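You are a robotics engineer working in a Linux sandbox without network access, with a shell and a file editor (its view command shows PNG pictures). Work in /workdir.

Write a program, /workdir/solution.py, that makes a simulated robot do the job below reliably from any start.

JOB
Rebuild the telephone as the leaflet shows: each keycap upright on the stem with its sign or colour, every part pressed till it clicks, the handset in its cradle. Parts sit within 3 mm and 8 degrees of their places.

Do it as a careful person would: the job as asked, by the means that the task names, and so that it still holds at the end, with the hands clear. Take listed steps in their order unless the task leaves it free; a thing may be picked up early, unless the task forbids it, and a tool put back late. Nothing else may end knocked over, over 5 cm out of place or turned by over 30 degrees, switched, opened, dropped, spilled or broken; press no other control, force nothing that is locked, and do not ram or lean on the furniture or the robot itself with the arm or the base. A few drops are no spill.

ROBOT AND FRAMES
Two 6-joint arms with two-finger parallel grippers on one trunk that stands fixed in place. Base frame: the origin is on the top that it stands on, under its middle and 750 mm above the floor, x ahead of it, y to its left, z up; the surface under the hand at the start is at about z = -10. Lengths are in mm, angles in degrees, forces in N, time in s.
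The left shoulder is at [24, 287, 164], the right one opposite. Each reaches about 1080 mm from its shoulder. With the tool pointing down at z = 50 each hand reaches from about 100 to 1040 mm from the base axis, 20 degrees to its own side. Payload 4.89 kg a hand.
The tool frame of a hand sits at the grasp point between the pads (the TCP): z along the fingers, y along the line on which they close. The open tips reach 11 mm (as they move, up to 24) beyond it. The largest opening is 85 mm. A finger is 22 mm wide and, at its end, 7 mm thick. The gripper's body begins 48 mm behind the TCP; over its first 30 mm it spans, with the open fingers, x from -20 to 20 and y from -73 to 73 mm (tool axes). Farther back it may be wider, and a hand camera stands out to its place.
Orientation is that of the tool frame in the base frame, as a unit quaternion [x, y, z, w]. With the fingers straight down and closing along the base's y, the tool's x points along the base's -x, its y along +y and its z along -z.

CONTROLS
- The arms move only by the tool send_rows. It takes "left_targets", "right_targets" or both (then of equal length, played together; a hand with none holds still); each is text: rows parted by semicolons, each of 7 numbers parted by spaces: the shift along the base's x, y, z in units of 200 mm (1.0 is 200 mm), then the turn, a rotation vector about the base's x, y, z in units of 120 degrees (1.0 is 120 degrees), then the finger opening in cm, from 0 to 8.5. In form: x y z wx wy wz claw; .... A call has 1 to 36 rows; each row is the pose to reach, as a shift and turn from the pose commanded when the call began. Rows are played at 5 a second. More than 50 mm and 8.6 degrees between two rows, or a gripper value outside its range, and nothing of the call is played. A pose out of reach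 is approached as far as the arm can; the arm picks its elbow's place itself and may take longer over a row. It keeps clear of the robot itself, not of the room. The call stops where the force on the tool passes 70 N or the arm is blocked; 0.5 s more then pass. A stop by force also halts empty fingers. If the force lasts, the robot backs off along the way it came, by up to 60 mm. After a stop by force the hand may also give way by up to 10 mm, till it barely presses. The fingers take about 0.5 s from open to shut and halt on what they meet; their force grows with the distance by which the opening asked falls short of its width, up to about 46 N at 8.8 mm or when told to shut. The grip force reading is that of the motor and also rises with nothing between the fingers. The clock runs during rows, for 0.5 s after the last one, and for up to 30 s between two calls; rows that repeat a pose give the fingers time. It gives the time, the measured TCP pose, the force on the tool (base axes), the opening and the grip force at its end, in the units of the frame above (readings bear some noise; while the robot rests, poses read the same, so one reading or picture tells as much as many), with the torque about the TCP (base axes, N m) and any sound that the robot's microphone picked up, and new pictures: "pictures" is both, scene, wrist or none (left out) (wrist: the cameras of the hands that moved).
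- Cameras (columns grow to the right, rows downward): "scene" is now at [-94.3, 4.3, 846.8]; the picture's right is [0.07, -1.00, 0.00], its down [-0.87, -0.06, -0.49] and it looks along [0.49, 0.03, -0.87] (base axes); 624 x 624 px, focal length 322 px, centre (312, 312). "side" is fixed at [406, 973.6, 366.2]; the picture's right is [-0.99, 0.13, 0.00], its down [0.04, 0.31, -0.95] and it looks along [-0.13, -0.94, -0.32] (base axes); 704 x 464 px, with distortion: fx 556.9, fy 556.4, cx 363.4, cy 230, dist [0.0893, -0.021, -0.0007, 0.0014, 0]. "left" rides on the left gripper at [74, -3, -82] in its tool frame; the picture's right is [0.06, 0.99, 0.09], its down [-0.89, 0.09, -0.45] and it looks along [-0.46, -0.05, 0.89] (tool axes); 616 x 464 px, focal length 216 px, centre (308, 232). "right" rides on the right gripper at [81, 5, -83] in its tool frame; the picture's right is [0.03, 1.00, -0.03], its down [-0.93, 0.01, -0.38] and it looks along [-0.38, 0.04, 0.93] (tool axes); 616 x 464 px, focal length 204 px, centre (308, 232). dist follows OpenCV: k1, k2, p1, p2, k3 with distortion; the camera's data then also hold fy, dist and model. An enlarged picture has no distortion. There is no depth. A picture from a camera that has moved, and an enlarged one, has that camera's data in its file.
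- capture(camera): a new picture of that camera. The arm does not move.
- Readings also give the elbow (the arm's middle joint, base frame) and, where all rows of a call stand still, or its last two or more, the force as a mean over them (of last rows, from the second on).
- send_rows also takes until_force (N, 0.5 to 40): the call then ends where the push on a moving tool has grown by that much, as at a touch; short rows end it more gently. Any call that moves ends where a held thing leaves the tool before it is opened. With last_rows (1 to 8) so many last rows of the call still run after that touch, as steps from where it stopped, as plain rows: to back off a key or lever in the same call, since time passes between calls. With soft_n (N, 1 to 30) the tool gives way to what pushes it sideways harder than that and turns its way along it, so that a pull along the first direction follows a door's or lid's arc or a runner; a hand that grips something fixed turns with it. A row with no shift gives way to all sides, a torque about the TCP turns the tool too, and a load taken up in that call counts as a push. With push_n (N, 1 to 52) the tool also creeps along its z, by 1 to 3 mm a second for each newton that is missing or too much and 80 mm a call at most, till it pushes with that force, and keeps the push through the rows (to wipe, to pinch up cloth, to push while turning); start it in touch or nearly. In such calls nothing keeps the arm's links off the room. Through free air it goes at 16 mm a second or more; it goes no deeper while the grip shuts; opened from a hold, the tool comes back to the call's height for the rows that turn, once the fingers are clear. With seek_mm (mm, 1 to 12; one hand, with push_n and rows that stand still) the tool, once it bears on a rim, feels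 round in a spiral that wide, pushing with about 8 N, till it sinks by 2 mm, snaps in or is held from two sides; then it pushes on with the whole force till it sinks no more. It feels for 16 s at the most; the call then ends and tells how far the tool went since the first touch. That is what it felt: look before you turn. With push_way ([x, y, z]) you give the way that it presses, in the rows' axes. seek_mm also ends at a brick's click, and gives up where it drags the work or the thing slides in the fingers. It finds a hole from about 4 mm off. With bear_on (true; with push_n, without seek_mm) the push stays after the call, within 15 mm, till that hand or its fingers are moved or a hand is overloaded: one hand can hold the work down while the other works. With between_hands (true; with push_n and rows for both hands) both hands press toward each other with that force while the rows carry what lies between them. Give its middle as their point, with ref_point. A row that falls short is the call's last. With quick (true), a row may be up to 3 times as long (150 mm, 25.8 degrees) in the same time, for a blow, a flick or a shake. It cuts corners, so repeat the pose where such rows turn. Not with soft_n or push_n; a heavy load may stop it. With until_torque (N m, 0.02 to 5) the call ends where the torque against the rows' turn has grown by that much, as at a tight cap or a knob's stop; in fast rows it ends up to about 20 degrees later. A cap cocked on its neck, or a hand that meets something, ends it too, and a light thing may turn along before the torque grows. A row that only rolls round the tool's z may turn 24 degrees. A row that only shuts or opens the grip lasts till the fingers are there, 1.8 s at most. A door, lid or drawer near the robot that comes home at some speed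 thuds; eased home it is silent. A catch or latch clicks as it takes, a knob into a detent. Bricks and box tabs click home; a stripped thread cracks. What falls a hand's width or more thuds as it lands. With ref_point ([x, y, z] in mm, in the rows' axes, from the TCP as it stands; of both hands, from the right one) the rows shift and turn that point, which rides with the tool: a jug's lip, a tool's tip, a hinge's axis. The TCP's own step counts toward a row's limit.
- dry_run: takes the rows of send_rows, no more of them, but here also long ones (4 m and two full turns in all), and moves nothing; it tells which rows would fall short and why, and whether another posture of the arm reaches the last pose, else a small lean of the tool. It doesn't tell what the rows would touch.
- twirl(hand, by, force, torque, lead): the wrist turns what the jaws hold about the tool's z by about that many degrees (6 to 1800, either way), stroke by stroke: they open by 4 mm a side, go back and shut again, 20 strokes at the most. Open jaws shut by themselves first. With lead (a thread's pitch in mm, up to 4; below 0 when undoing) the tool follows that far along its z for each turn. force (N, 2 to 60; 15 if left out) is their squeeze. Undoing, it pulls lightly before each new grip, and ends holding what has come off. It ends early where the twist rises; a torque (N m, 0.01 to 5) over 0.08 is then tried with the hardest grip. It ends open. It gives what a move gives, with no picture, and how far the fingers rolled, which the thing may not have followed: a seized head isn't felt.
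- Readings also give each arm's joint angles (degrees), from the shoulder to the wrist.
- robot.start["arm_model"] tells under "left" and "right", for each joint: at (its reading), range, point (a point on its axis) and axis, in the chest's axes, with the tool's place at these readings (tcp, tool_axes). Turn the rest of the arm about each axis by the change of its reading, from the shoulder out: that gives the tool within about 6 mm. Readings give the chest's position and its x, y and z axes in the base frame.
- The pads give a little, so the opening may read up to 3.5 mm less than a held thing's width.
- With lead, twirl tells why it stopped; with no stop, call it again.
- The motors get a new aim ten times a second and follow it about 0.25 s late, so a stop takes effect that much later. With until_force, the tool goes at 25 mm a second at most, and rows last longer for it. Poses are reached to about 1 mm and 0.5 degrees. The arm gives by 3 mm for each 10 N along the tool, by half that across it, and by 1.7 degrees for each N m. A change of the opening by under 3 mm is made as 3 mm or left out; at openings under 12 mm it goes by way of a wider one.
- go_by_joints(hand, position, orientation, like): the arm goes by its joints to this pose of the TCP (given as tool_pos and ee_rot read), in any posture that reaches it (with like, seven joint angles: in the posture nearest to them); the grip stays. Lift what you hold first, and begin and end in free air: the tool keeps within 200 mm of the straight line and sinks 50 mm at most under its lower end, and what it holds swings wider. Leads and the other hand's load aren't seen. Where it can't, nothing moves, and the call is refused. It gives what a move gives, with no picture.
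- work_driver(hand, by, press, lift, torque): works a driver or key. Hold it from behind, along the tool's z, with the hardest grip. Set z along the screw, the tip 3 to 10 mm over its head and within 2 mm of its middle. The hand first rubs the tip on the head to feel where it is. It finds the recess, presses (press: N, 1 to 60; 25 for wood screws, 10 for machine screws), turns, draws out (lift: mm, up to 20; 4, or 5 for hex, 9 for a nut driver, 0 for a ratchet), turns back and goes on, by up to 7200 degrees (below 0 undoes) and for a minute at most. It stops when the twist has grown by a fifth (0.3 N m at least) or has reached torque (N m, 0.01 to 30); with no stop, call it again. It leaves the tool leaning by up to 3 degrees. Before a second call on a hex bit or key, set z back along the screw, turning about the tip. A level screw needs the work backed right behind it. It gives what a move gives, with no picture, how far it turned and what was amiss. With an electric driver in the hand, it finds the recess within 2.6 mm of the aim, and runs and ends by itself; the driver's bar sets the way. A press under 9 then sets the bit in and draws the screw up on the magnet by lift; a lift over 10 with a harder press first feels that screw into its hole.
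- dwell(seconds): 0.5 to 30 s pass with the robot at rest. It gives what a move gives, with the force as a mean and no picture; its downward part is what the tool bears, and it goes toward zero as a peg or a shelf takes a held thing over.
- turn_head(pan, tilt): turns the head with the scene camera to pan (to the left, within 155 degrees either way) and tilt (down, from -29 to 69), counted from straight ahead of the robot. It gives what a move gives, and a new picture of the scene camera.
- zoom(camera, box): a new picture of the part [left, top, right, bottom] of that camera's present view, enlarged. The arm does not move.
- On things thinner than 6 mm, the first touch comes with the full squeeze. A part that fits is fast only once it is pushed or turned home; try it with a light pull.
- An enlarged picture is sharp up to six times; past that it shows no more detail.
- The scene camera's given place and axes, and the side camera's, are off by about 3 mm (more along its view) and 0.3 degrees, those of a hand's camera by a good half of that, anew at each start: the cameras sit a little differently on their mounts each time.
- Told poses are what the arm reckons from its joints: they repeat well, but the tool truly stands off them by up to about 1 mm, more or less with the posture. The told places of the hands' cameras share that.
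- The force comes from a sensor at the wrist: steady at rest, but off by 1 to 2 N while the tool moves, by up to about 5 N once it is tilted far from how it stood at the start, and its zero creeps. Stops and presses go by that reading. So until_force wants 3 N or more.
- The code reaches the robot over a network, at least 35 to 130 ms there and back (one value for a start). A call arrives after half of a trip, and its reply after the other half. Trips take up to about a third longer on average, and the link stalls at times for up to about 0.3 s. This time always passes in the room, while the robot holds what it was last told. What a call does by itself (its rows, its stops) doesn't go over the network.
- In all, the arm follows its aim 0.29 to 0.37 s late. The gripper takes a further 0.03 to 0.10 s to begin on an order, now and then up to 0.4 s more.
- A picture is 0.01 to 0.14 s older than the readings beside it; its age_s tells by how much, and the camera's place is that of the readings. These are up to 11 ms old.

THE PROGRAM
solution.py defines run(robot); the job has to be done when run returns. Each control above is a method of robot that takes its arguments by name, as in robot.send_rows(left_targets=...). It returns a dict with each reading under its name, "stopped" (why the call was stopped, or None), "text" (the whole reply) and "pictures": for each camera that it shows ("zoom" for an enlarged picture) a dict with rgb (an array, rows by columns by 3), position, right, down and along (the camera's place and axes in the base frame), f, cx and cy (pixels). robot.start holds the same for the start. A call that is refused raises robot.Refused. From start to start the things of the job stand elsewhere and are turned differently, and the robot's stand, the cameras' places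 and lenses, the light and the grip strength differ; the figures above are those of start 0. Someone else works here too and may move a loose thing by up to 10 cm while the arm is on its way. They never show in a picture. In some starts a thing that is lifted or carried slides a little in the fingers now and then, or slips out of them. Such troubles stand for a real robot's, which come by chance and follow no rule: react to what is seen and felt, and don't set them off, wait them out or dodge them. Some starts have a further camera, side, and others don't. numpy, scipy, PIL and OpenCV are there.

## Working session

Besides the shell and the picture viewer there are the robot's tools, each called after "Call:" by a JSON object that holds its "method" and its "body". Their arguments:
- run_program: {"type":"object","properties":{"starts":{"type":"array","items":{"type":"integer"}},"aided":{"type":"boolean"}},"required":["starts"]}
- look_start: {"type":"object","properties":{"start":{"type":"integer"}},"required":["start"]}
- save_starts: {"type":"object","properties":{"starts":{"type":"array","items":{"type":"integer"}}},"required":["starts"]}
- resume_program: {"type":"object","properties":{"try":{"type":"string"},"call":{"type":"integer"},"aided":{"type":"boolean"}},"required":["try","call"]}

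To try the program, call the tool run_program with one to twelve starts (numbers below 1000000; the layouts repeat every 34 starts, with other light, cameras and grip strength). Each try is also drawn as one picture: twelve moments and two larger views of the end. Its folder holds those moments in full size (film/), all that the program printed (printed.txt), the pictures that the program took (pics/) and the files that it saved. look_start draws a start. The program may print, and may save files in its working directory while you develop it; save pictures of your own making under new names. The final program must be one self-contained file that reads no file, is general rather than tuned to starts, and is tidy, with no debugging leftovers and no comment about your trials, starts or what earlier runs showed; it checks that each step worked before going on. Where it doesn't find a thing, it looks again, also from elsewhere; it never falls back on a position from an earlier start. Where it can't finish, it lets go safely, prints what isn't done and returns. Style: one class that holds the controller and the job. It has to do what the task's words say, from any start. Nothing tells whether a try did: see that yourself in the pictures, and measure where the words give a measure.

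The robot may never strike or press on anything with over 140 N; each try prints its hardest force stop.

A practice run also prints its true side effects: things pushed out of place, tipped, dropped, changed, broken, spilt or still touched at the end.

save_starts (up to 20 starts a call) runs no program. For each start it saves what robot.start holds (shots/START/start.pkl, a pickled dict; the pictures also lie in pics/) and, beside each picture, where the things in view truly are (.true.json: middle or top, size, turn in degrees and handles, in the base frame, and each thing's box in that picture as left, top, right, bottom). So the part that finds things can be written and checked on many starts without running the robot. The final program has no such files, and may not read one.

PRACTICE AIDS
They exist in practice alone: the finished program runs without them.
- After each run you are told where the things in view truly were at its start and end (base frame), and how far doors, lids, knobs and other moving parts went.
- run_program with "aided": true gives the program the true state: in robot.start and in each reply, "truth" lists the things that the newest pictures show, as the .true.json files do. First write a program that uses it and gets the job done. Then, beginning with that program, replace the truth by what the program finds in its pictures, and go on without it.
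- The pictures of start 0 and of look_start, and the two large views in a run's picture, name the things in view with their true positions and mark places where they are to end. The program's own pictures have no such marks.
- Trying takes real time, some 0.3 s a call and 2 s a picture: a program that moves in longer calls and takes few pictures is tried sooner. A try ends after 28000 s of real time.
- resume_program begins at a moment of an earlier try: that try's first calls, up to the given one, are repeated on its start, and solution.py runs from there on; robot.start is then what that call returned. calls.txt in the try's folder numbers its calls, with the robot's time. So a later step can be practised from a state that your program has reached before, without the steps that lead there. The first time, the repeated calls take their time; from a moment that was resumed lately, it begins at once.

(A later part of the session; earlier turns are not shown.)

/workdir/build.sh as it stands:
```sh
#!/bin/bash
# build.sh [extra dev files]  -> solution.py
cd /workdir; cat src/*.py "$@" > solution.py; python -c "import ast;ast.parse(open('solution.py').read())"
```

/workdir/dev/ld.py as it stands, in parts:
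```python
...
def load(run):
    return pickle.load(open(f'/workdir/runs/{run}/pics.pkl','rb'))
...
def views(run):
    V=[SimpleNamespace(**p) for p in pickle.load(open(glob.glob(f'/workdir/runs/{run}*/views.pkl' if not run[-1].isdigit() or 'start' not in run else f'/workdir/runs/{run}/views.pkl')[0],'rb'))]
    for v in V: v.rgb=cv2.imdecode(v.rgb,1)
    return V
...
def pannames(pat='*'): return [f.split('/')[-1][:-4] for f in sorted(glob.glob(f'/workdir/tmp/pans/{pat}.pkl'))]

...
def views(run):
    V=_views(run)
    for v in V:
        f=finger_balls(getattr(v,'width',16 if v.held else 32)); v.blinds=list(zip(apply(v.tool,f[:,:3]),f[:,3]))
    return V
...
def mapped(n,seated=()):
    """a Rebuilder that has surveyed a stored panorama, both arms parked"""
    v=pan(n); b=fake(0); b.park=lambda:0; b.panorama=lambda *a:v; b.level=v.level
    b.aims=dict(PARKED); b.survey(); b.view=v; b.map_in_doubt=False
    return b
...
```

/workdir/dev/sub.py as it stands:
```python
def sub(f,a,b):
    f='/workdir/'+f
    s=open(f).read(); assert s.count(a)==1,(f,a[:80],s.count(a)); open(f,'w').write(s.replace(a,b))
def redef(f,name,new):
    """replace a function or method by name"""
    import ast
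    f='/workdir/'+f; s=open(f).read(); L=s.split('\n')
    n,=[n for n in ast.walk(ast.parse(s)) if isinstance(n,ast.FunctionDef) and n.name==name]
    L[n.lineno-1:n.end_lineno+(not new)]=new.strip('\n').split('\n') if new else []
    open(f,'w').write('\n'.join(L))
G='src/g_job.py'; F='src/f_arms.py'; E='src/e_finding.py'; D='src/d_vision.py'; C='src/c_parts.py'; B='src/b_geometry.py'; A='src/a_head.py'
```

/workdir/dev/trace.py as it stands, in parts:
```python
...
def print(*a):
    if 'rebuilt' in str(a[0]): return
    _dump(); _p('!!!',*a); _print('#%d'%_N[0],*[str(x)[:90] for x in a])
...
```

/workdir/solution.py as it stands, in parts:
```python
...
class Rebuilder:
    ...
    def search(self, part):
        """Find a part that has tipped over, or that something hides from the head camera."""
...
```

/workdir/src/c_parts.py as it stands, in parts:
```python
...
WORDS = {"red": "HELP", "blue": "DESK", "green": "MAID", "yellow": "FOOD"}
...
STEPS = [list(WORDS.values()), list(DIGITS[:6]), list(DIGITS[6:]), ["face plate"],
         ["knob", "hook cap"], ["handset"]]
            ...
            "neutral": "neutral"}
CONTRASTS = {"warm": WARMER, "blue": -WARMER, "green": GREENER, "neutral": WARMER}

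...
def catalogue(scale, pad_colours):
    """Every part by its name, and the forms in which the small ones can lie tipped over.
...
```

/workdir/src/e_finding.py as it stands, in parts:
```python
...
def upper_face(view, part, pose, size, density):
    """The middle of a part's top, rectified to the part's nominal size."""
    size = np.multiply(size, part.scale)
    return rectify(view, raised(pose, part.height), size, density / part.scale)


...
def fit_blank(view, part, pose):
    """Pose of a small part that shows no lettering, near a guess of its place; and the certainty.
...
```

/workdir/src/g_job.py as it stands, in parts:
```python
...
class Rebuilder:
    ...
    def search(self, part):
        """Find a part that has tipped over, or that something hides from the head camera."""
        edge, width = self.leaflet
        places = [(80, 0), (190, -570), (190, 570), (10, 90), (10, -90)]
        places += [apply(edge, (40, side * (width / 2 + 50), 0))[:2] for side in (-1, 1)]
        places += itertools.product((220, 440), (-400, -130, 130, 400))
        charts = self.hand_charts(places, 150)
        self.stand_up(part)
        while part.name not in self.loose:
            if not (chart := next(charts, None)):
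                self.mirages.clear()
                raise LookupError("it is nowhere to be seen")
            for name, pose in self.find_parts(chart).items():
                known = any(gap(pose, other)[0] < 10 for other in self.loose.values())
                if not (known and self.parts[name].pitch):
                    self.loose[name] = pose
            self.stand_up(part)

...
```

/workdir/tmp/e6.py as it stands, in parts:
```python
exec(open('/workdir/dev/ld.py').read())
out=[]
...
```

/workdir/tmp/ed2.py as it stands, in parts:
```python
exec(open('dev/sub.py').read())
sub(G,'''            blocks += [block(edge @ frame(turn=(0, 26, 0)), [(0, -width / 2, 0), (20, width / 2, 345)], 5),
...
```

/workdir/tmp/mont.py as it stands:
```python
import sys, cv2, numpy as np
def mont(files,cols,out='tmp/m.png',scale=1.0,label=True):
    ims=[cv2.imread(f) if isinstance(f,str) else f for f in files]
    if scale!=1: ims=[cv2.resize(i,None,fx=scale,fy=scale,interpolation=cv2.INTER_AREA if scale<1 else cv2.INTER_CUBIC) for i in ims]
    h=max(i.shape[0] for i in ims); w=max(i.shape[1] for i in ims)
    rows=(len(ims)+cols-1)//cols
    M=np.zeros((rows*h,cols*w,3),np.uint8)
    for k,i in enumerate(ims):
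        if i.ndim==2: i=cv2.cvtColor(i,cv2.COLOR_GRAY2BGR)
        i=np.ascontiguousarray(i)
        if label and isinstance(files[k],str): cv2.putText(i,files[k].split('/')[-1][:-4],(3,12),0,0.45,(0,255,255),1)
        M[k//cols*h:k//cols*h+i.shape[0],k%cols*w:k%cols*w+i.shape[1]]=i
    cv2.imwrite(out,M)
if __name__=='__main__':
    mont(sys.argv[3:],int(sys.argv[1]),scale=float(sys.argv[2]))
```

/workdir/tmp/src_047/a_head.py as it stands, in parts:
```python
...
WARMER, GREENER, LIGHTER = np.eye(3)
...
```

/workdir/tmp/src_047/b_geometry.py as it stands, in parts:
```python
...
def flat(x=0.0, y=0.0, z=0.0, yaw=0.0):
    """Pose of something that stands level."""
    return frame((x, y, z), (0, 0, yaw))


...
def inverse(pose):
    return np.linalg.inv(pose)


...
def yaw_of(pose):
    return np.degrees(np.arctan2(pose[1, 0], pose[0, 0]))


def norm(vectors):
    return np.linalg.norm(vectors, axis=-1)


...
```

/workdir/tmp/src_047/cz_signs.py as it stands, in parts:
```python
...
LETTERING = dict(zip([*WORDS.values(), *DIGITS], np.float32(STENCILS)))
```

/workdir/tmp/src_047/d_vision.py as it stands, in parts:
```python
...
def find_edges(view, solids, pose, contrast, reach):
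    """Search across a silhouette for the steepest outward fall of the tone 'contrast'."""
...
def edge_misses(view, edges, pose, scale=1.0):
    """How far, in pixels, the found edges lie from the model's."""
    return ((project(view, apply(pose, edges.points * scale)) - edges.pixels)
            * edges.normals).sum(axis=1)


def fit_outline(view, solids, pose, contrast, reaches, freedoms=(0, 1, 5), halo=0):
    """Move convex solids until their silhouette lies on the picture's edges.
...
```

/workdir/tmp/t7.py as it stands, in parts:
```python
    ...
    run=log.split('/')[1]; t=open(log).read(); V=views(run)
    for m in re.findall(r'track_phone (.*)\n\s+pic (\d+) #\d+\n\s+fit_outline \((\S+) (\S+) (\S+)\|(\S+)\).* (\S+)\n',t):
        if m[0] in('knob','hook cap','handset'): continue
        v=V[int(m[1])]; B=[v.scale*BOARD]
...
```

View /workdir/tmp/m.png

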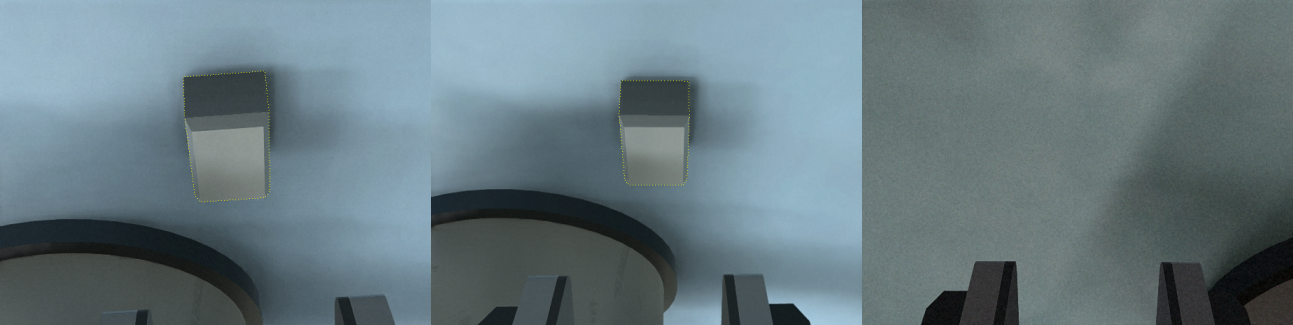

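```bash
cd /workdir && export OMP_NUM_THREADS=1 OPENBLAS_NUM_THREADS=1 && cat > tmp/e7.py <<'E'
exec(open('/workdir/dev/ld.py').read())
import re
W=[]
for f in sorted(glob.glob('/workdir/runs/0[45][126]_*/log.txt')):
    r=f.split('/')[-2]
    if r[:3] not in('046','051','052'): continue
    m=re.findall(r'pic (\d+) #\d+\n\s+examine (hook cap|knob) \((\S+) (\S+) (\S+)\|(\S+)\) (\S+)',open(f).read())
    V=None
    for i,n,x,y,z,a,c in m:
        if float(c)<0.3: continue
        V=V or views(r); v=V[int(i)]; W.append((r,n,v,flat(float(x),float(y),float(z),float(a)),float(c)))
pickle.dump(W,open('/workdir/tmp/blanks.pkl','wb'))
print(len(W))
for r,n,v,p,c in W:
    if c>0.93: continue
    part=catalogue(v.scale,list(WORDS))[n]
    face=upper_face(v,part,p,(7,12),2); shade=np.ptp(np.percentile(np.log(face.max(axis=2)+4),(8,65)))
    e=find_edges(v,part.solids,p,WARMER,1.1)
    print(r,n,c,'share %.2f shade %.2f found %.2f'%(fit_outline(v,part.solids,p,WARMER,(1.5,1.1),halo=1.5)[1],shade,len(e.points)/e.sought),np.percentile(edge_misses(v,e,p),(5,25,50,75,95)))
E
python tmp/e7.py
```

```text
68
051_start350 hook cap 0.878 share 0.76 shade 0.04 found 0.99 [-0.92 -0.5  -0.09  1.45  5.1 ]
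051_start351 hook cap 0.93 share 0.87 shade 0.08 found 0.86 [-0.8  -0.41 -0.06  0.16  1.19]
052_start367 hook cap 0.869 share 0.74 shade 0.04 found 0.74 [-0.92 -0.56 -0.31 -0.15  0.41]
052_start371 hook cap 0.757 share 0.57 shade 0.12 found 0.71 [-0.42  0.06  0.43  1.22  6.22]
052_start371 hook cap 0.763 share 0.52 shade 0.17 found 0.56 [-0.61 -0.12 -0.05  0.14  1.63]
052_start372 hook cap 0.851 share 0.71 shade 0.03 found 0.72 [-0.78 -0.49 -0.29 -0.05  0.36]
```

```bash
cd /workdir && export OMP_NUM_THREADS=1 OPENBLAS_NUM_THREADS=1 && python - <<'E'
exec(open('/workdir/dev/ld.py').read())
W=[w for w in pickle.load(open('/workdir/tmp/blanks.pkl','rb')) if w[1]=='hook cap']
R={}
for k in (0,0.1,0.2,0.35,0.75):
    CONTRASTS['neutral']=WARMER-k*LIGHTER; o=[]
    for r,n,v,p,c in W:
        q,s=fit_blank(v,catalogue(v.scale,list(WORDS))[n],p@flat(2,-2,0,10)); d=inverse(p)@q
        o.append((s,norm(d[:2,3]),abs((yaw_of(d)+90)%180-90)))
    o=np.array(o); R[k]=o; print(k,np.sort(o[:,0])[:7],np.sort(o[:,1])[-4:],o[:,1].mean().round(2),np.sort(o[:,2])[-3:])
E
```

```text
0 [0.69 0.76 0.85 0.87 0.87 0.93 0.95] [ 0.07  0.07  0.1  14.05] 0.45 [0.06 0.07 0.49]
0.1 [0.85 0.89 0.93 0.95 0.98 0.99 0.99] [0.07 0.08 0.13 0.75] 0.07 [0.1  0.21 0.28]
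0.2 [0.72 0.93 0.94 0.95 0.95 0.96 0.96] [0.09 0.1  0.11 0.52] 0.06 [0.15 0.16 0.36]
0.35 [0.66 0.85 0.87 0.87 0.88 0.88 0.89] [0.1  0.12 0.14 0.97] 0.09 [0.3  0.34 0.41]
0.75 [0.13 0.63 0.7  0.75 0.76 0.77 0.77] [0.68 1.23 3.8  4.74] 0.4 [ 1.19  2.3  87.28]
```

```bash
cd /workdir && export OMP_NUM_THREADS=1 OPENBLAS_NUM_THREADS=1 && grep -n CONTRASTS src/*.py | cut -c1-150; python - <<'E'
exec(open('dev/sub.py').read())
sub(C,'"green": GREENER, "neutral": WARMER}','"green": GREENER, "neutral": WARMER - 0.1 * LIGHTER}')
sub(G,"                if not (known and self.parts[name].pitch):","                if not known or name in (part.name, *LETTERING):")
E
awk 'length>100' src/*.py
cat > tmp/e8.py <<'E'
exec(open('/workdir/dev/ld.py').read())
for n in pannames(sys.argv[1]+'_start*_0'):
    try:
        b=mapped(n); print(n[-5:-2],[k for s in STEPS for k in s if k not in b.loose],[k for k in b.loose if b.parts[k].pitch] or '',end='; ',flush=True)
    except Exception as e: print(n,repr(e))
E
(timeout 560 python tmp/e8.py 051 > tmp/o1.txt &  timeout 560 python tmp/e8.py 052 > tmp/o2.txt; wait); cat tmp/o1.txt; echo; cat tmp/o2.txt; echo; for r in runs/05[12]*; do echo -n ${r: -3} $(grep -m1 -o 'missing \[[^]]*\]' $r/log.txt | cut -c9-) '; '; done
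```

```text
src/c_parts.py:25:CONTRASTS = {"warm": WARMER, "blue": -WARMER, "green": GREENER, "neutral": WARMER}
src/e_finding.py:232:    contrast, fits = CONTRASTS[FAMILIES[part.colour]], []
src/g_job.py:317:        small = [(family, under(patch)) for family in CONTRASTS for patch in
347 [] ; 348 [] ; 349 [] ; 350 ['HELP', '9'] ; 351 [] ; 352 [] ; 353 ['FOOD'] ; 354 [] ; 355 ['DESK'] ; 356 [] ; 357 [] ; 358 [] ; 
356 [] ; 360 [] ; 361 ['MAID'] ; 362 [] ; 364 ['knob'] ['knob on its side']; 365 [] ; 366 ['*'] ; 367 ['*'] ; 368 [] ; 369 [] ; 371 [] ; 372 [] ; 
347 [] ; 348 [] ; 349 [] ; 350 ['HELP', '9'] ; 351 [] ; 352 [] ; 353 ['FOOD'] ; 354 [] ; 355 ['DESK'] ; 356 [] ; 357 [] ; 358 [] ; 356 [] ; 360 [] ; 361 ['MAID'] ; 362 [] ; 364 ['knob'] ; 365 [] ; 366 ['*'] ; 367 ['*'] ; 368 [] ; 369 [] ; 371 [] ; 372 [] ; 
```

```bash
cd /workdir && ./build.sh && cp solution.py tmp/final_053.py && wc -l solution.py && awk 'length>100' solution.py; python - <<'E'
import ast,re,collections
s=open('/workdir/solution.py').read(); t=ast.parse(s)
names=[n.name for n in ast.walk(t) if isinstance(n,(ast.FunctionDef,ast.ClassDef))]+[x.id for n in t.body if isinstance(n,ast.Assign) for g in n.targets for x in ast.walk(g) if isinstance(x,ast.Name)]
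print('unused:',[n for n in names if len(re.findall(r'\b'+n+r'\b',s))<2])
print([l for l in s.split('\n') if re.search(r'open\(|print\(|truth|pickle',l)])
E
ls runs | sed 's/.*start//' | sort -un | tr '\n' ' '
```

```text
1706 solution.py
unused: ['run', '__init__']
['def footprint(part):', '        spots = apply(inverse(self.held.grip), footprint(self.held.part))', '            load = apply(self.tool() @ inverse(self.held.grip), footprint(part))', '                  if distance_to(taken, apply(raised(pose, 16), footprint(handset))).min() > -35]', '        view = self.close_up(apply(guess, (0, 0, part.height)), 1.2 * np.ptp(footprint(part)) + 28)', '            return (distance_to(blocks, apply(place, footprint(part))).min() > 22', '                 if distance_to(body, apply(pose, footprint(self.parts[name]))).min() > 10}', '                    print(f"{name}: {mishap}")', '                print(f"{self.hand} arm: {mishap}")', '        print(f"Not mounted: {\', \'.join(missing)}." if missing else "The telephone is rebuilt.")']
0 1 2 3 4 5 6 7 8 9 10 11 12 13 14 15 16 17 18 19 20 21 22 23 24 25 26 27 28 29 30 31 32 33 34 35 36 37 38 39 40 41 42 43 44 45 46 47 48 49 50 51 52 53 68 69 70 71 72 73 74 75 76 77 78 79 80 81 82 83 84 85 86 87 102 103 104 340 341 342 343 344 345 346 347 348 349 350 351 352 353 354 355 356 357 358 359 360 361 362 363 364 365 366 367 368 369 370 371 372 
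```

Call:
{"method": "run_program", "body": {"starts": [1001,1004,1007,1010,1013,1016,1019,1022,1025,1028]}}

```text
start 1001: the program ran to its end; ended at 641 s after 433 calls; force stops 0; side effects: none; picture: runs/053_start1001/film.png
truly, at the start (base frame, mm): telephone base middle [328.0, -23.0, 19.0], turned -87.0 degrees; washed handset middle [368.0, 342.0, 16.0], turned -115.0 degrees; one keycap middle [370.0, -162.0, 5.0], turned -82.0 degrees; two keycap middle [196.0, -159.0, 5.0], turned 11.0 degrees; three keycap middle [247.0, 259.0, 5.0], turned -86.0 degrees; four keycap middle [286.0, -195.0, 5.0], turned 4.0 degrees; five keycap middle [136.0, 15.0, 5.0], turned -93.0 degrees; six keycap middle [423.0, -262.0, 5.0], turned 153.0 degrees; seven keycap middle [174.0, 118.0, 5.0], turned -134.0 degrees; eight keycap middle [410.0, 224.0, 5.0], turned -20.0 degrees; nine keycap middle [254.0, 154.0, 5.0], turned -7.0 degrees; star keycap middle [343.0, 192.0, 5.0], turned -71.0 degrees; zero keycap middle [220.0, 223.0, 5.0], turned 119.0 degrees; hash keycap middle [249.0, -233.0, 5.0], turned 105.0 degrees; help keycap middle [418.0, 432.0, 5.0], turned -147.0 degrees; reception keycap middle [23.0, -71.0, 5.0], turned 13.0 degrees
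truly, at the end (base frame, mm): telephone base middle [326.0, -20.0, 19.0], turned -87.0 degrees; washed handset middle [324.0, 51.0, 48.0], turned -88.0 degrees; one keycap middle [324.0, -26.0, 37.0], turned -87.0 degrees; two keycap middle [326.0, -57.0, 37.0], turned -88.0 degrees; three keycap middle [327.0, -89.0, 37.0], turned -88.0 degrees; four keycap middle [299.0, -27.0, 37.0], turned -87.0 degrees; five keycap middle [301.0, -59.0, 37.0], turned -87.0 degrees; six keycap middle [302.0, -91.0, 37.0], turned -86.0 degrees; seven keycap middle [274.0, -28.0, 37.0], turned -87.0 degrees; eight keycap middle [275.0, -60.0, 37.0], turned -87.0 degrees; nine keycap middle [277.0, -92.0, 37.0], turned -88.0 degrees; star keycap middle [248.0, -29.0, 37.0], turned -87.0 degrees; zero keycap middle [250.0, -61.0, 37.0], turned -87.0 degrees; hash keycap middle [251.0, -93.0, 37.0], turned -87.0 degrees; help keycap middle [384.0, -13.0, 37.0], turned -87.0 degrees; reception keycap middle [385.0, -41.0, 37.0], turned -88.0 degrees
face plate: it does not slip onto its seat
The telephone is rebuilt.

start 1004: the program ran to its end; ended at 572 s after 396 calls; force stops 0; side effects: none; picture: runs/053_start1004/film.png
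truly, at the start (base frame, mm): telephone base middle [383.0, -83.0, 19.0], turned -94.0 degrees; washed handset middle [146.0, 231.0, 16.0], turned 111.0 degrees; one keycap middle [170.0, -56.0, 5.0], turned -66.0 degrees; two keycap middle [420.0, 250.0, 5.0], turned 141.0 degrees; three keycap middle [190.0, -387.0, 5.0], turned 57.0 degrees; four keycap middle [394.0, -270.0, 5.0], turned -120.0 degrees; five keycap middle [400.0, 120.0, 5.0], turned 3.0 degrees; six keycap middle [235.0, 89.0, 5.0], turned 93.0 degrees; seven keycap middle [408.0, -314.0, 5.0], turned 59.0 degrees; eight keycap middle [545.0, -277.0, 5.0], turned 171.0 degrees; nine keycap middle [311.0, 248.0, 5.0], turned -116.0 degrees; star keycap middle [313.0, -347.0, 5.0], turned -68.0 degrees; zero keycap middle [132.0, -29.0, 5.0], turned -100.0 degrees; hash keycap middle [221.0, -364.0, 5.0], turned 166.0 degrees; help keycap middle [319.0, -310.0, 5.0], turned 178.0 degrees; reception keycap middle [75.0, 41.0, 5.0], turned -6.0 degrees
truly, at the end (base frame, mm): telephone base middle [377.0, -92.0, 19.0], turned -96.0 degrees; washed handset middle [386.0, -19.0, 49.0], turned 84.0 degrees; one keycap middle [375.0, -97.0, 38.0], turned -96.0 degrees; two keycap middle [371.0, -129.0, 38.0], turned -96.0 degrees; three keycap middle [368.0, -162.0, 38.0], turned -97.0 degrees; four keycap middle [349.0, -94.0, 38.0], turned -96.0 degrees; five keycap middle [346.0, -126.0, 38.0], turned -96.0 degrees; six keycap middle [342.0, -159.0, 38.0], turned -95.0 degrees; seven keycap middle [323.0, -91.0, 38.0], turned -96.0 degrees; eight keycap middle [320.0, -124.0, 38.0], turned -96.0 degrees; nine keycap middle [316.0, -156.0, 38.0], turned -96.0 degrees; star keycap middle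 [297.0, -88.0, 38.0], turned -96.0 degrees; zero keycap middle [294.0, -121.0, 38.0], turned -95.0 degrees; hash keycap middle [290.0, -153.0, 38.0], turned -96.0 degrees; help keycap middle [437.0, -93.0, 38.0], turned -96.0 degrees; reception keycap middle [434.0, -121.0, 38.0], turned -96.0 degrees
*: the telephone is not where it was
The telephone is rebuilt.

start 1007: the program ran to its end; ended at 642 s after 427 calls; force stops 0; side effects: none; picture: runs/053_start1007/film.png
truly, at the start (base frame, mm): telephone base middle [347.0, 85.0, 11.0], turned -85.0 degrees; washed handset middle [192.0, 435.0, 8.0], turned 170.0 degrees; one keycap middle [302.0, -230.0, -3.0], turned -7.0 degrees; two keycap middle [181.0, 192.0, -3.0], turned -49.0 degrees; three keycap middle [299.0, 282.0, -3.0], turned 100.0 degrees; four keycap middle [372.0, -60.0, -3.0], turned 158.0 degrees; five keycap middle [51.0, -159.0, -3.0], turned -22.0 degrees; six keycap middle [290.0, -121.0, -3.0], turned -165.0 degrees; seven keycap middle [455.0, 444.0, -3.0], turned 169.0 degrees; eight keycap middle [316.0, 411.0, -3.0], turned -63.0 degrees; nine keycap middle [150.0, 238.0, -3.0], turned -12.0 degrees; star keycap middle [477.0, 516.0, -3.0], turned -157.0 degrees; zero keycap middle [274.0, -87.0, -3.0], turned 86.0 degrees; hash keycap middle [238.0, 350.0, -3.0], turned -98.0 degrees; help keycap middle [342.0, 336.0, -3.0], turned -79.0 degrees; reception keycap middle [342.0, 263.0, -3.0], turned -84.0 degrees
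truly, at the end (base frame, mm): telephone base middle [346.0, 85.0, 11.0], turned -86.0 degrees; washed handset middle [340.0, 160.0, 41.0], turned 94.0 degrees; one keycap middle [345.0, 80.0, 30.0], turned -85.0 degrees; two keycap middle [347.0, 47.0, 30.0], turned -86.0 degrees; three keycap middle [350.0, 14.0, 30.0], turned -85.0 degrees; four keycap middle [318.0, 78.0, 30.0], turned -86.0 degrees; five keycap middle [321.0, 45.0, 30.0], turned -86.0 degrees; six keycap middle [323.0, 12.0, 30.0], turned -85.0 degrees; seven keycap middle [292.0, 76.0, 30.0], turned -86.0 degrees; eight keycap middle [294.0, 43.0, 30.0], turned -86.0 degrees; nine keycap middle [297.0, 10.0, 30.0], turned -86.0 degrees; star keycap middle [265.0, 74.0, 30.0], turned -86.0 degrees; zero keycap middle [268.0, 41.0, 30.0], turned -85.0 degrees; hash keycap middle [270.0, 8.0, 30.0], turned -86.0 degrees; help keycap middle [406.0, 95.0, 30.0], turned -86.0 degrees; reception keycap middle [408.0, 66.0, 30.0], turned -86.0 degrees
hook cap: it is not where it was
The telephone is rebuilt.

start 1010: the program ran to its end; ended at 612 s after 392 calls; force stops 0; side effects: none; picture: runs/053_start1010/film.png
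truly, at the start (base frame, mm): telephone base middle [329.0, 133.0, 20.0], turned -84.0 degrees; washed handset middle [388.0, 461.0, 17.0], turned -95.0 degrees; one keycap middle [378.0, 580.0, 6.0], turned 155.0 degrees; two keycap middle [130.0, 95.0, 6.0], turned -61.0 degrees; three keycap middle [175.0, 365.0, 6.0], turned -148.0 degrees; four keycap middle [196.0, -196.0, 6.0], turned 62.0 degrees; five keycap middle [341.0, -90.0, 6.0], turned 145.0 degrees; six keycap middle [268.0, -39.0, 6.0], turned -133.0 degrees; seven keycap middle [318.0, -202.0, 6.0], turned -34.0 degrees; eight keycap middle [310.0, -9.0, 6.0], turned -97.0 degrees; nine keycap middle [178.0, 309.0, 6.0], turned -139.0 degrees; star keycap middle [88.0, 135.0, 6.0], turned 68.0 degrees; zero keycap middle [259.0, -84.0, 6.0], turned -31.0 degrees; hash keycap middle [424.0, 307.0, 6.0], turned 103.0 degrees; help keycap middle [150.0, 124.0, 6.0], turned -62.0 degrees; reception keycap middle [289.0, 278.0, 6.0], turned -171.0 degrees
truly, at the end (base frame, mm): telephone base middle [329.0, 132.0, 20.0], turned -84.0 degrees; washed handset middle [320.0, 209.0, 51.0], turned 97.0 degrees; one keycap middle [327.0, 127.0, 40.0], turned -83.0 degrees; two keycap middle [331.0, 93.0, 40.0], turned -83.0 degrees; three keycap middle [335.0, 60.0, 40.0], turned -84.0 degrees; four keycap middle [300.0, 124.0, 40.0], turned -84.0 degrees; five keycap middle [304.0, 90.0, 40.0], turned -84.0 degrees; six keycap middle [308.0, 57.0, 40.0], turned -83.0 degrees; seven keycap middle [274.0, 121.0, 40.0], turned -83.0 degrees; eight keycap middle [277.0, 87.0, 40.0], turned -83.0 degrees; nine keycap middle [281.0, 53.0, 40.0], turned -84.0 degrees; star keycap middle [247.0, 118.0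, 40.0], turned -84.0 degrees; zero keycap middle [251.0, 84.0, 40.0], turned -84.0 degrees; hash keycap middle [254.0, 50.0, 40.0], turned -83.0 degrees; help keycap middle [389.0, 145.0, 40.0], turned -83.0 degrees; reception keycap middle [392.0, 115.0, 40.0], turned -84.0 degrees
hook cap: it is not where it was
The telephone is rebuilt.

start 1013: the program ran to its end; ended at 643 s after 386 calls; force stops 0; side effects: none; picture: runs/053_start1013/film.png
truly, at the start (base frame, mm): telephone base middle [335.0, 146.0, 17.0], turned -91.0 degrees; washed handset middle [466.0, 516.0, 14.0], turned -89.0 degrees; one keycap middle [249.0, 342.0, 3.0], turned 121.0 degrees; two keycap middle [314.0, 4.0, 3.0], turned 103.0 degrees; three keycap middle [231.0, 314.0, 3.0], turned 139.0 degrees; four keycap middle [416.0, -13.0, 3.0], turned 99.0 degrees; five keycap middle [276.0, 520.0, 3.0], turned 104.0 degrees; six keycap middle [149.0, 347.0, 3.0], turned -108.0 degrees; seven keycap middle [166.0, 42.0, 3.0], turned -57.0 degrees; eight keycap middle [261.0, -163.0, 3.0], turned 51.0 degrees; star keycap middle [188.0, 534.0, 3.0], turned -134.0 degrees; zero keycap middle [176.0, 180.0, 3.0], turned -83.0 degrees; hash keycap middle [292.0, -27.0, 3.0], turned -87.0 degrees; help keycap middle [206.0, -3.0, 3.0], turned 24.0 degrees; reception keycap middle [354.0, 316.0, 3.0], turned -25.0 degrees; housekeeping keycap middle [191.0, 266.0, 3.0], turned 94.0 degrees
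truly, at the end (base frame, mm): telephone base middle [335.0, 146.0, 17.0], turned -90.0 degrees; washed handset middle [335.0, 219.0, 46.0], turned -91.0 degrees; one keycap middle [333.0, 141.0, 36.0], turned -90.0 degrees; two keycap middle [332.0, 108.0, 36.0], turned -90.0 degrees; three keycap middle [332.0, 76.0, 36.0], turned -90.0 degrees; four keycap middle [307.0, 141.0, 36.0], turned -91.0 degrees; five keycap middle [307.0, 108.0, 36.0], turned -91.0 degrees; six keycap middle [306.0, 76.0, 36.0], turned -89.0 degrees; seven keycap middle [281.0, 141.0, 36.0], turned -90.0 degrees; eight keycap middle [281.0, 109.0, 36.0], turned -90.0 degrees; nine keycap middle [280.0, 76.0, 36.0], turned -90.0 degrees; star keycap middle [255.0, 141.0, 36.0], turned -91.0 degrees; zero keycap middle [255.0, 109.0, 36.0], turned -90.0 degrees; hash keycap middle [254.0, 76.0, 36.0], turned -91.0 degrees; help keycap middle [394.0, 150.0, 36.0], turned -91.0 degrees; reception keycap middle [394.0, 122.0, 36.0], turned -91.0 degrees
The telephone is rebuilt.

start 1016: the program ran to its end; ended at 662 s after 426 calls; force stops 0; side effects: none; picture: runs/053_start1016/film.png
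truly, at the start (base frame, mm): telephone base middle [366.0, 102.0, 15.0], turned -2.0 degrees; washed handset middle [463.0, 415.0, 12.0], turned 64.0 degrees; one keycap middle [208.0, 447.0, 1.0], turned -162.0 degrees; two keycap middle [196.0, -45.0, 1.0], turned -34.0 degrees; three keycap middle [137.0, -55.0, 1.0], turned -89.0 degrees; four keycap middle [231.0, 290.0, 1.0], turned 157.0 degrees; five keycap middle [268.0, 544.0, 1.0], turned 23.0 degrees; six keycap middle [146.0, 149.0, 1.0], turned -166.0 degrees; seven keycap middle [86.0, 20.0, 1.0], turned 35.0 degrees; eight keycap middle [203.0, 88.0, 1.0], turned 31.0 degrees; nine keycap middle [259.0, 264.0, 1.0], turned 69.0 degrees; star keycap middle [511.0, 209.0, 1.0], turned 159.0 degrees; zero keycap middle [141.0, 188.0, 1.0], turned 94.0 degrees; hash keycap middle [216.0, 140.0, 1.0], turned -151.0 degrees; help keycap middle [357.0, -208.0, 1.0], turned 59.0 degrees; reception keycap middle [456.0, -113.0, 1.0], turned 160.0 degrees
truly, at the end (base frame, mm): telephone base middle [367.0, 102.0, 15.0], turned -2.0 degrees; washed handset middle [294.0, 104.0, 45.0], turned -2.0 degrees; one keycap middle [372.0, 99.0, 34.0], turned 0.0 degrees; two keycap middle [405.0, 98.0, 34.0], turned -2.0 degrees; three keycap middle [438.0, 97.0, 34.0], turned -2.0 degrees; four keycap middle [372.0, 73.0, 34.0], turned -2.0 degrees; five keycap middle [404.0, 72.0, 34.0], turned -2.0 degrees; six keycap middle [437.0, 71.0, 34.0], turned -1.0 degrees; seven keycap middle [371.0, 47.0, 34.0], turned -1.0 degrees; eight keycap middle [403.0, 46.0, 34.0], turned -2.0 degrees; nine keycap middle [436.0, 45.0, 34.0], turned -2.0 degrees; star keycap middle [370.0, 21.0, 34.0], turned -3.0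 degrees; zero keycap middle [403.0, 20.0, 34.0], turned -1.0 degrees; hash keycap middle [435.0, 19.0, 34.0], turned -2.0 degrees; help keycap middle [364.0, 161.0, 34.0], turned -2.0 degrees; reception keycap middle [393.0, 160.0, 34.0], turned -1.0 degrees
8: it is not where it was
7: it has slid in the fingers
The telephone is rebuilt.

start 1019: the program ran to its end; ended at 572 s after 393 calls; force stops 0; side effects: none; picture: runs/053_start1019/film.png
truly, at the start (base frame, mm): telephone base middle [328.0, 102.0, 14.0], turned -91.0 degrees; washed handset middle [300.0, 430.0, 11.0], turned 80.0 degrees; one keycap middle [303.0, -98.0, 0.0], turned -56.0 degrees; two keycap middle [450.0, -88.0, 0.0], turned -47.0 degrees; three keycap middle [44.0, 229.0, 0.0], turned 67.0 degrees; four keycap middle [253.0, -119.0, 0.0], turned 101.0 degrees; five keycap middle [279.0, -183.0, 0.0], turned -44.0 degrees; six keycap middle [175.0, 115.0, 0.0], turned 4.0 degrees; seven keycap middle [196.0, -143.0, 0.0], turned -29.0 degrees; eight keycap middle [399.0, -57.0, 0.0], turned 132.0 degrees; nine keycap middle [321.0, 349.0, 0.0], turned 57.0 degrees; star keycap middle [260.0, 244.0, 0.0], turned 42.0 degrees; zero keycap middle [130.0, 148.0, 0.0], turned 78.0 degrees; hash keycap middle [224.0, -255.0, 0.0], turned -63.0 degrees; help keycap middle [241.0, -182.0, 0.0], turned -70.0 degrees; reception keycap middle [253.0, 332.0, 0.0], turned -136.0 degrees
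truly, at the end (base frame, mm): telephone base middle [327.0, 102.0, 14.0], turned -91.0 degrees; washed handset middle [329.0, 175.0, 43.0], turned 89.0 degrees; one keycap middle [325.0, 97.0, 33.0], turned -90.0 degrees; two keycap middle [325.0, 65.0, 33.0], turned -91.0 degrees; three keycap middle [324.0, 33.0, 33.0], turned -91.0 degrees; four keycap middle [299.0, 98.0, 33.0], turned -91.0 degrees; five keycap middle [299.0, 65.0, 33.0], turned -92.0 degrees; six keycap middle [298.0, 33.0, 33.0], turned -90.0 degrees; seven keycap middle [273.0, 98.0, 33.0], turned -91.0 degrees; eight keycap middle [273.0, 66.0, 33.0], turned -90.0 degrees; nine keycap middle [273.0, 33.0, 33.0], turned -90.0 degrees; star keycap middle [248.0, 98.0, 33.0], turned -91.0 degrees; zero keycap middle [247.0, 66.0, 33.0], turned -91.0 degrees; hash keycap middle [247.0, 34.0, 33.0], turned -90.0 degrees; help keycap middle [386.0, 107.0, 33.0], turned -91.0 degrees; reception keycap middle [385.0, 78.0, 33.0], turned -91.0 degrees
5: it has slipped out of the fingers
The telephone is rebuilt.

start 1022: the program ran to its end; ended at 781 s after 523 calls; force stops 0; side effects: none; picture: runs/053_start1022/film.png
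truly, at the start (base frame, mm): telephone base middle [303.0, 148.0, 15.0], turned -92.0 degrees; washed handset middle [264.0, 585.0, 12.0], turned 135.0 degrees; one keycap middle [322.0, 383.0, 2.0], turned -46.0 degrees; two keycap middle [435.0, -100.0, 2.0], turned 133.0 degrees; three keycap middle [122.0, 116.0, 2.0], turned -45.0 degrees; four keycap middle [199.0, -111.0, 2.0], turned -64.0 degrees; five keycap middle [110.0, 285.0, 2.0], turned -55.0 degrees; six keycap middle [153.0, 339.0, 2.0], turned -111.0 degrees; seven keycap middle [305.0, -65.0, 2.0], turned -98.0 degrees; eight keycap middle [67.0, 159.0, 2.0], turned 158.0 degrees; nine keycap middle [197.0, 426.0, 2.0], turned 82.0 degrees; star keycap middle [34.0, -98.0, 2.0], turned -63.0 degrees; zero keycap middle [266.0, 396.0, 2.0], turned 119.0 degrees; hash keycap middle [436.0, -322.0, 2.0], turned 104.0 degrees; help keycap middle [318.0, 448.0, 2.0], turned 15.0 degrees; reception keycap middle [424.0, 290.0, 2.0], turned -86.0 degrees
truly, at the end (base frame, mm): telephone base middle [306.0, 147.0, 15.0], turned -91.0 degrees; washed handset middle [307.0, 214.0, 42.0], turned 88.0 degrees; one keycap middle [304.0, 142.0, 32.0], turned -91.0 degrees; two keycap middle [304.0, 112.0, 32.0], turned -91.0 degrees; three keycap middle [303.0, 82.0, 32.0], turned -90.0 degrees; four keycap middle [280.0, 143.0, 32.0], turned -91.0 degrees; five keycap middle [280.0, 113.0, 32.0], turned -93.0 degrees; six keycap middle [279.0, 83.0, 32.0], turned -90.0 degrees; seven keycap middle [257.0, 143.0, 32.0], turned -91.0 degrees; eight keycap middle [256.0, 113.0, 32.0], turned -90.0 degrees; nine keycap middle [255.0, 83.0, 32.0], turned -90.0 degrees; star keycap middle [233.0, 144.0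, 32.0], turned -92.0 degrees; zero keycap middle [232.0, 114.0, 32.0], turned -90.0 degrees; hash keycap middle [232.0, 84.0, 32.0], turned -91.0 degrees; help keycap middle [360.0, 150.0, 32.0], turned -91.0 degrees; reception keycap middle [360.0, 124.0, 32.0], turned -91.0 degrees
FOOD: the fingers did not close on it squarely
handset: it does not slip onto its seat
handset: it does not slip onto its seat
The telephone is rebuilt.

start 1025: the program ran to its end; ended at 644 s after 411 calls; force stops 0; side effects: none; picture: runs/053_start1025/film.png
truly, at the start (base frame, mm): telephone base middle [285.0, 81.0, 14.0], turned -103.0 degrees; washed handset middle [421.0, 350.0, 11.0], turned -10.0 degrees; one keycap middle [32.0, -156.0, 1.0], turned 167.0 degrees; two keycap middle [285.0, 434.0, 1.0], turned -4.0 degrees; three keycap middle [400.0, 528.0, 1.0], turned 89.0 degrees; four keycap middle [19.0, -77.0, 1.0], turned 130.0 degrees; five keycap middle [190.0, -164.0, 1.0], turned -40.0 degrees; six keycap middle [369.0, -127.0, 1.0], turned -177.0 degrees; seven keycap middle [319.0, -75.0, 1.0], turned -134.0 degrees; eight keycap middle [120.0, 40.0, 1.0], turned -17.0 degrees; nine keycap middle [243.0, 361.0, 1.0], turned 13.0 degrees; star keycap middle [156.0, -60.0, 1.0], turned -73.0 degrees; zero keycap middle [246.0, 244.0, 1.0], turned -100.0 degrees; hash keycap middle [252.0, 295.0, 1.0], turned -40.0 degrees; help keycap middle [243.0, -190.0, 1.0], turned -159.0 degrees; reception keycap middle [323.0, 269.0, 1.0], turned -39.0 degrees
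truly, at the end (base frame, mm): telephone base middle [286.0, 82.0, 14.0], turned -103.0 degrees; washed handset middle [301.0, 149.0, 42.0], turned 77.0 degrees; one keycap middle [283.0, 78.0, 32.0], turned -102.0 degrees; two keycap middle [276.0, 48.0, 32.0], turned -103.0 degrees; three keycap middle [269.0, 18.0, 32.0], turned -103.0 degrees; four keycap middle [259.0, 83.0, 32.0], turned -100.0 degrees; five keycap middle [252.0, 53.0, 32.0], turned -104.0 degrees; six keycap middle [245.0, 24.0, 32.0], turned -102.0 degrees; seven keycap middle [236.0, 89.0, 32.0], turned -103.0 degrees; eight keycap middle [229.0, 59.0, 32.0], turned -103.0 degrees; nine keycap middle [222.0, 29.0, 32.0], turned -103.0 degrees; star keycap middle [212.0, 94.0, 32.0], turned -103.0 degrees; zero keycap middle [205.0, 65.0, 32.0], turned -102.0 degrees; hash keycap middle [198.0, 35.0, 32.0], turned -103.0 degrees; help keycap middle [341.0, 74.0, 32.0], turned -103.0 degrees; reception keycap middle [335.0, 48.0, 32.0], turned -103.0 degrees
0: the fingers did not close on it squarely
The telephone is rebuilt.

start 1028: the program ran to its end; ended at 601 s after 390 calls; force stops 0; side effects: none; picture: runs/053_start1028/film.png
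truly, at the start (base frame, mm): telephone base middle [343.0, -14.0, 14.0], turned 8.0 degrees; washed handset middle [299.0, 376.0, 11.0], turned 172.0 degrees; one keycap middle [375.0, -315.0, 0.0], turned -127.0 degrees; two keycap middle [101.0, 70.0, 0.0], turned -26.0 degrees; three keycap middle [368.0, -275.0, 0.0], turned 18.0 degrees; four keycap middle [371.0, 164.0, 0.0], turned -19.0 degrees; five keycap middle [301.0, 203.0, 0.0], turned -100.0 degrees; six keycap middle [157.0, 116.0, 0.0], turned -8.0 degrees; seven keycap middle [221.0, -326.0, 0.0], turned -49.0 degrees; eight keycap middle [129.0, 39.0, 0.0], turned 86.0 degrees; nine keycap middle [282.0, -338.0, 0.0], turned 8.0 degrees; star keycap middle [431.0, 424.0, 0.0], turned -134.0 degrees; zero keycap middle [182.0, -97.0, 0.0], turned 154.0 degrees; hash keycap middle [28.0, 180.0, 0.0], turned 37.0 degrees; help keycap middle [221.0, -284.0, 0.0], turned 176.0 degrees; reception keycap middle [130.0, -176.0, 0.0], turned 84.0 degrees
truly, at the end (base frame, mm): telephone base middle [345.0, -14.0, 14.0], turned 8.0 degrees; washed handset middle [269.0, -25.0, 45.0], turned -172.0 degrees; one keycap middle [350.0, -16.0, 34.0], turned 8.0 degrees; two keycap middle [384.0, -11.0, 34.0], turned 8.0 degrees; three keycap middle [417.0, -7.0, 34.0], turned 8.0 degrees; four keycap middle [354.0, -43.0, 34.0], turned 8.0 degrees; five keycap middle [387.0, -38.0, 34.0], turned 8.0 degrees; six keycap middle [421.0, -33.0, 34.0], turned 8.0 degrees; seven keycap middle [357.0, -70.0, 34.0], turned 8.0 degrees; eight keycap middle [391.0, -65.0, 34.0], turned 8.0 degrees; nine keycap middle [425.0, -60.0, 34.0], turned 8.0 degrees; star keycap middle [361.0, -96.0, 34.0], turned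 8.0 degrees; zero keycap middle [395.0, -92.0, 34.0], turned 7.0 degrees; hash keycap middle [429.0, -87.0, 34.0], turned 8.0 degrees; help keycap middle [331.0, 46.0, 34.0], turned 8.0 degrees; reception keycap middle [360.0, 50.0, 34.0], turned 8.0 degrees
MAID: it is not where it was
The telephone is rebuilt.
```

```bash
cd /workdir && ls runs/053_start1001 runs/053_start1001/film | tr '\n' ' '; cat > tmp/chk.py <<'E'
import numpy as np
D={1001:"326 -20 19 -87 324 51 48 -88 324 -26 37 -87 326 -57 37 -88 327 -89 37 -88 299 -27 37 -87 301 -59 37 -87 302 -91 37 -86 274 -28 37 -87 275 -60 37 -87 277 -92 37 -88 248 -29 37 -87 250 -61 37 -87 251 -93 37 -87 384 -13 37 -87 385 -41 37 -88",
1004:"377 -92 19 -96 386 -19 49 84 375 -97 38 -96 371 -129 38 -96 368 -162 38 -97 349 -94 38 -96 346 -126 38 -96 342 -159 38 -95 323 -91 38 -96 320 -124 38 -96 316 -156 38 -96 297 -88 38 -96 294 -121 38 -95 290 -153 38 -96 437 -93 38 -96 434 -121 38 -96",
1007:"346 85 11 -86 340 160 41 94 345 80 30 -85 347 47 30 -86 350 14 30 -85 318 78 30 -86 321 45 30 -86 323 12 30 -85 292 76 30 -86 294 43 30 -86 297 10 30 -86 265 74 30 -86 268 41 30 -85 270 8 30 -86 406 95 30 -86 408 66 30 -86",
1010:"329 132 20 -84 320 209 51 97 327 127 40 -83 331 93 40 -83 335 60 40 -84 300 124 40 -84 304 90 40 -84 308 57 40 -83 274 121 40 -83 277 87 40 -83 281 53 40 -84 247 118 40 -84 251 84 40 -84 254 50 40 -83 389 145 40 -83 392 115 40 -84",
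1013:"335 146 17 -90 335 219 46 -91 333 141 36 -90 332 108 36 -90 332 76 36 -90 307 141 36 -91 307 108 36 -91 306 76 36 -89 281 141 36 -90 281 109 36 -90 280 76 36 -90 255 141 36 -91 255 109 36 -90 254 76 36 -91 394 150 36 -91 394 122 36 -91",
1016:"367 102 15 -2 294 104 45 -2 372 99 34 0 405 98 34 -2 438 97 34 -2 372 73 34 -2 404 72 34 -2 437 71 34 -1 371 47 34 -1 403 46 34 -2 436 45 34 -2 370 21 34 -3 403 20 34 -1 435 19 34 -2 364 161 34 -2 393 160 34 -1",
1019:"327 102 14 -91 329 175 43 89 325 97 33 -90 325 65 33 -91 324 33 33 -91 299 98 33 -91 299 65 33 -92 298 33 33 -90 273 98 33 -91 273 66 33 -90 273 33 33 -90 248 98 33 -91 247 66 33 -91 247 34 33 -90 386 107 33 -91 385 78 33 -91",
1022:"306 147 15 -91 307 214 42 88 304 142 32 -91 304 112 32 -91 303 82 32 -90 280 143 32 -91 280 113 32 -93 279 83 32 -90 257 143 32 -91 256 113 32 -90 255 83 32 -90 233 144 32 -92 232 114 32 -90 232 84 32 -91 360 150 32 -91 360 124 32 -91",
1025:"286 82 14 -103 301 149 42 77 283 78 32 -102 276 48 32 -103 269 18 32 -103 259 83 32 -100 252 53 32 -104 245 24 32 -102 236 89 32 -103 229 59 32 -103 222 29 32 -103 212 94 32 -103 205 65 32 -102 198 35 32 -103 341 74 32 -103 335 48 32 -103",
1028:"345 -14 14 8 269 -25 45 -172 350 -16 34 8 384 -11 34 8 417 -7 34 8 354 -43 34 8 387 -38 34 8 421 -33 34 8 357 -70 34 8 391 -65 34 8 425 -60 34 8 361 -96 34 8 395 -92 34 7 429 -87 34 8 331 46 34 8 360 50 34 8"}
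N=np.array([(-37,2),(-109,2)]+[(32*(i%3-1),-25.5*(i//3)) for i in range(12)]+[(-42,60),(-14,60)])@[1,1j]
for s,t in D.items():
    A=np.array(t.split(),float).reshape(-1,4); z=A[:,0]+1j*A[:,1]; k=[0,*range(2,16)]
    a,b=np.linalg.lstsq(np.c_[N,N*0+1][k],z[k],rcond=None)[0]; e=abs(a*N+b-z); y=A[:,3]-A[0,3]; h=(A[:,2]-A[0,2])/abs(a)
    print(s,'keys %.1f mm %.0f deg h %.1f..%.1f | handset %.1f mm %.0f deg h %.1f'%(e[2:].max(),abs(y[2:]).max(),h[2:].min(),h[2:].max(),e[1],abs((y[1]+90)%180-90),h[1]))
E
echo; python tmp/chk.py; python -c "
from PIL import Image;import glob
for f in sorted(glob.glob('/workdir/runs/053_start1001/film/*'))[-3:]+['/workdir/runs/053_start1001/film.png']: print(f,Image.open(f).size)"
```

```text
runs/053_start1001: calls.txt film film.png pics printed.txt solution.py  runs/053_start1001/film: 00_0s.png 01_44s.png 02_77s.png 03_101s.png 04_128s.png 05_163s.png 06_216s.png 07_270s.png 08_334s.png 09_413s.png 10_541s.png 11_641s.png 
1001 keys 0.6 mm 1 deg h 18.1..18.1 | handset 1.2 mm 1 deg h 29.1
1004 keys 0.6 mm 1 deg h 18.6..18.6 | handset 0.8 mm 0 deg h 29.4
1007 keys 0.5 mm 1 deg h 18.3..18.3 | handset 0.7 mm 0 deg h 28.9
1010 keys 0.6 mm 1 deg h 18.9..18.9 | handset 0.9 mm 1 deg h 29.3
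1013 keys 0.6 mm 1 deg h 18.7..18.7 | handset 0.7 mm 1 deg h 28.5
1016 keys 0.5 mm 2 deg h 18.6..18.6 | handset 0.4 mm 0 deg h 29.3
1019 keys 0.5 mm 1 deg h 18.8..18.8 | handset 1.0 mm 0 deg h 28.7
1022 keys 0.6 mm 2 deg h 18.2..18.2 | handset 0.7 mm 1 deg h 28.9
1025 keys 0.6 mm 3 deg h 18.9..18.9 | handset 0.7 mm 0 deg h 29.3
1028 keys 0.6 mm 1 deg h 18.8..18.8 | handset 0.4 mm 0 deg h 29.2
/workdir/runs/053_start1001/film/09_413s.png (640, 400)
/workdir/runs/053_start1001/film/10_541s.png (640, 400)
/workdir/runs/053_start1001/film/11_641s.png (640, 400)
/workdir/runs/053_start1001/film.png (1280, 1000)
```

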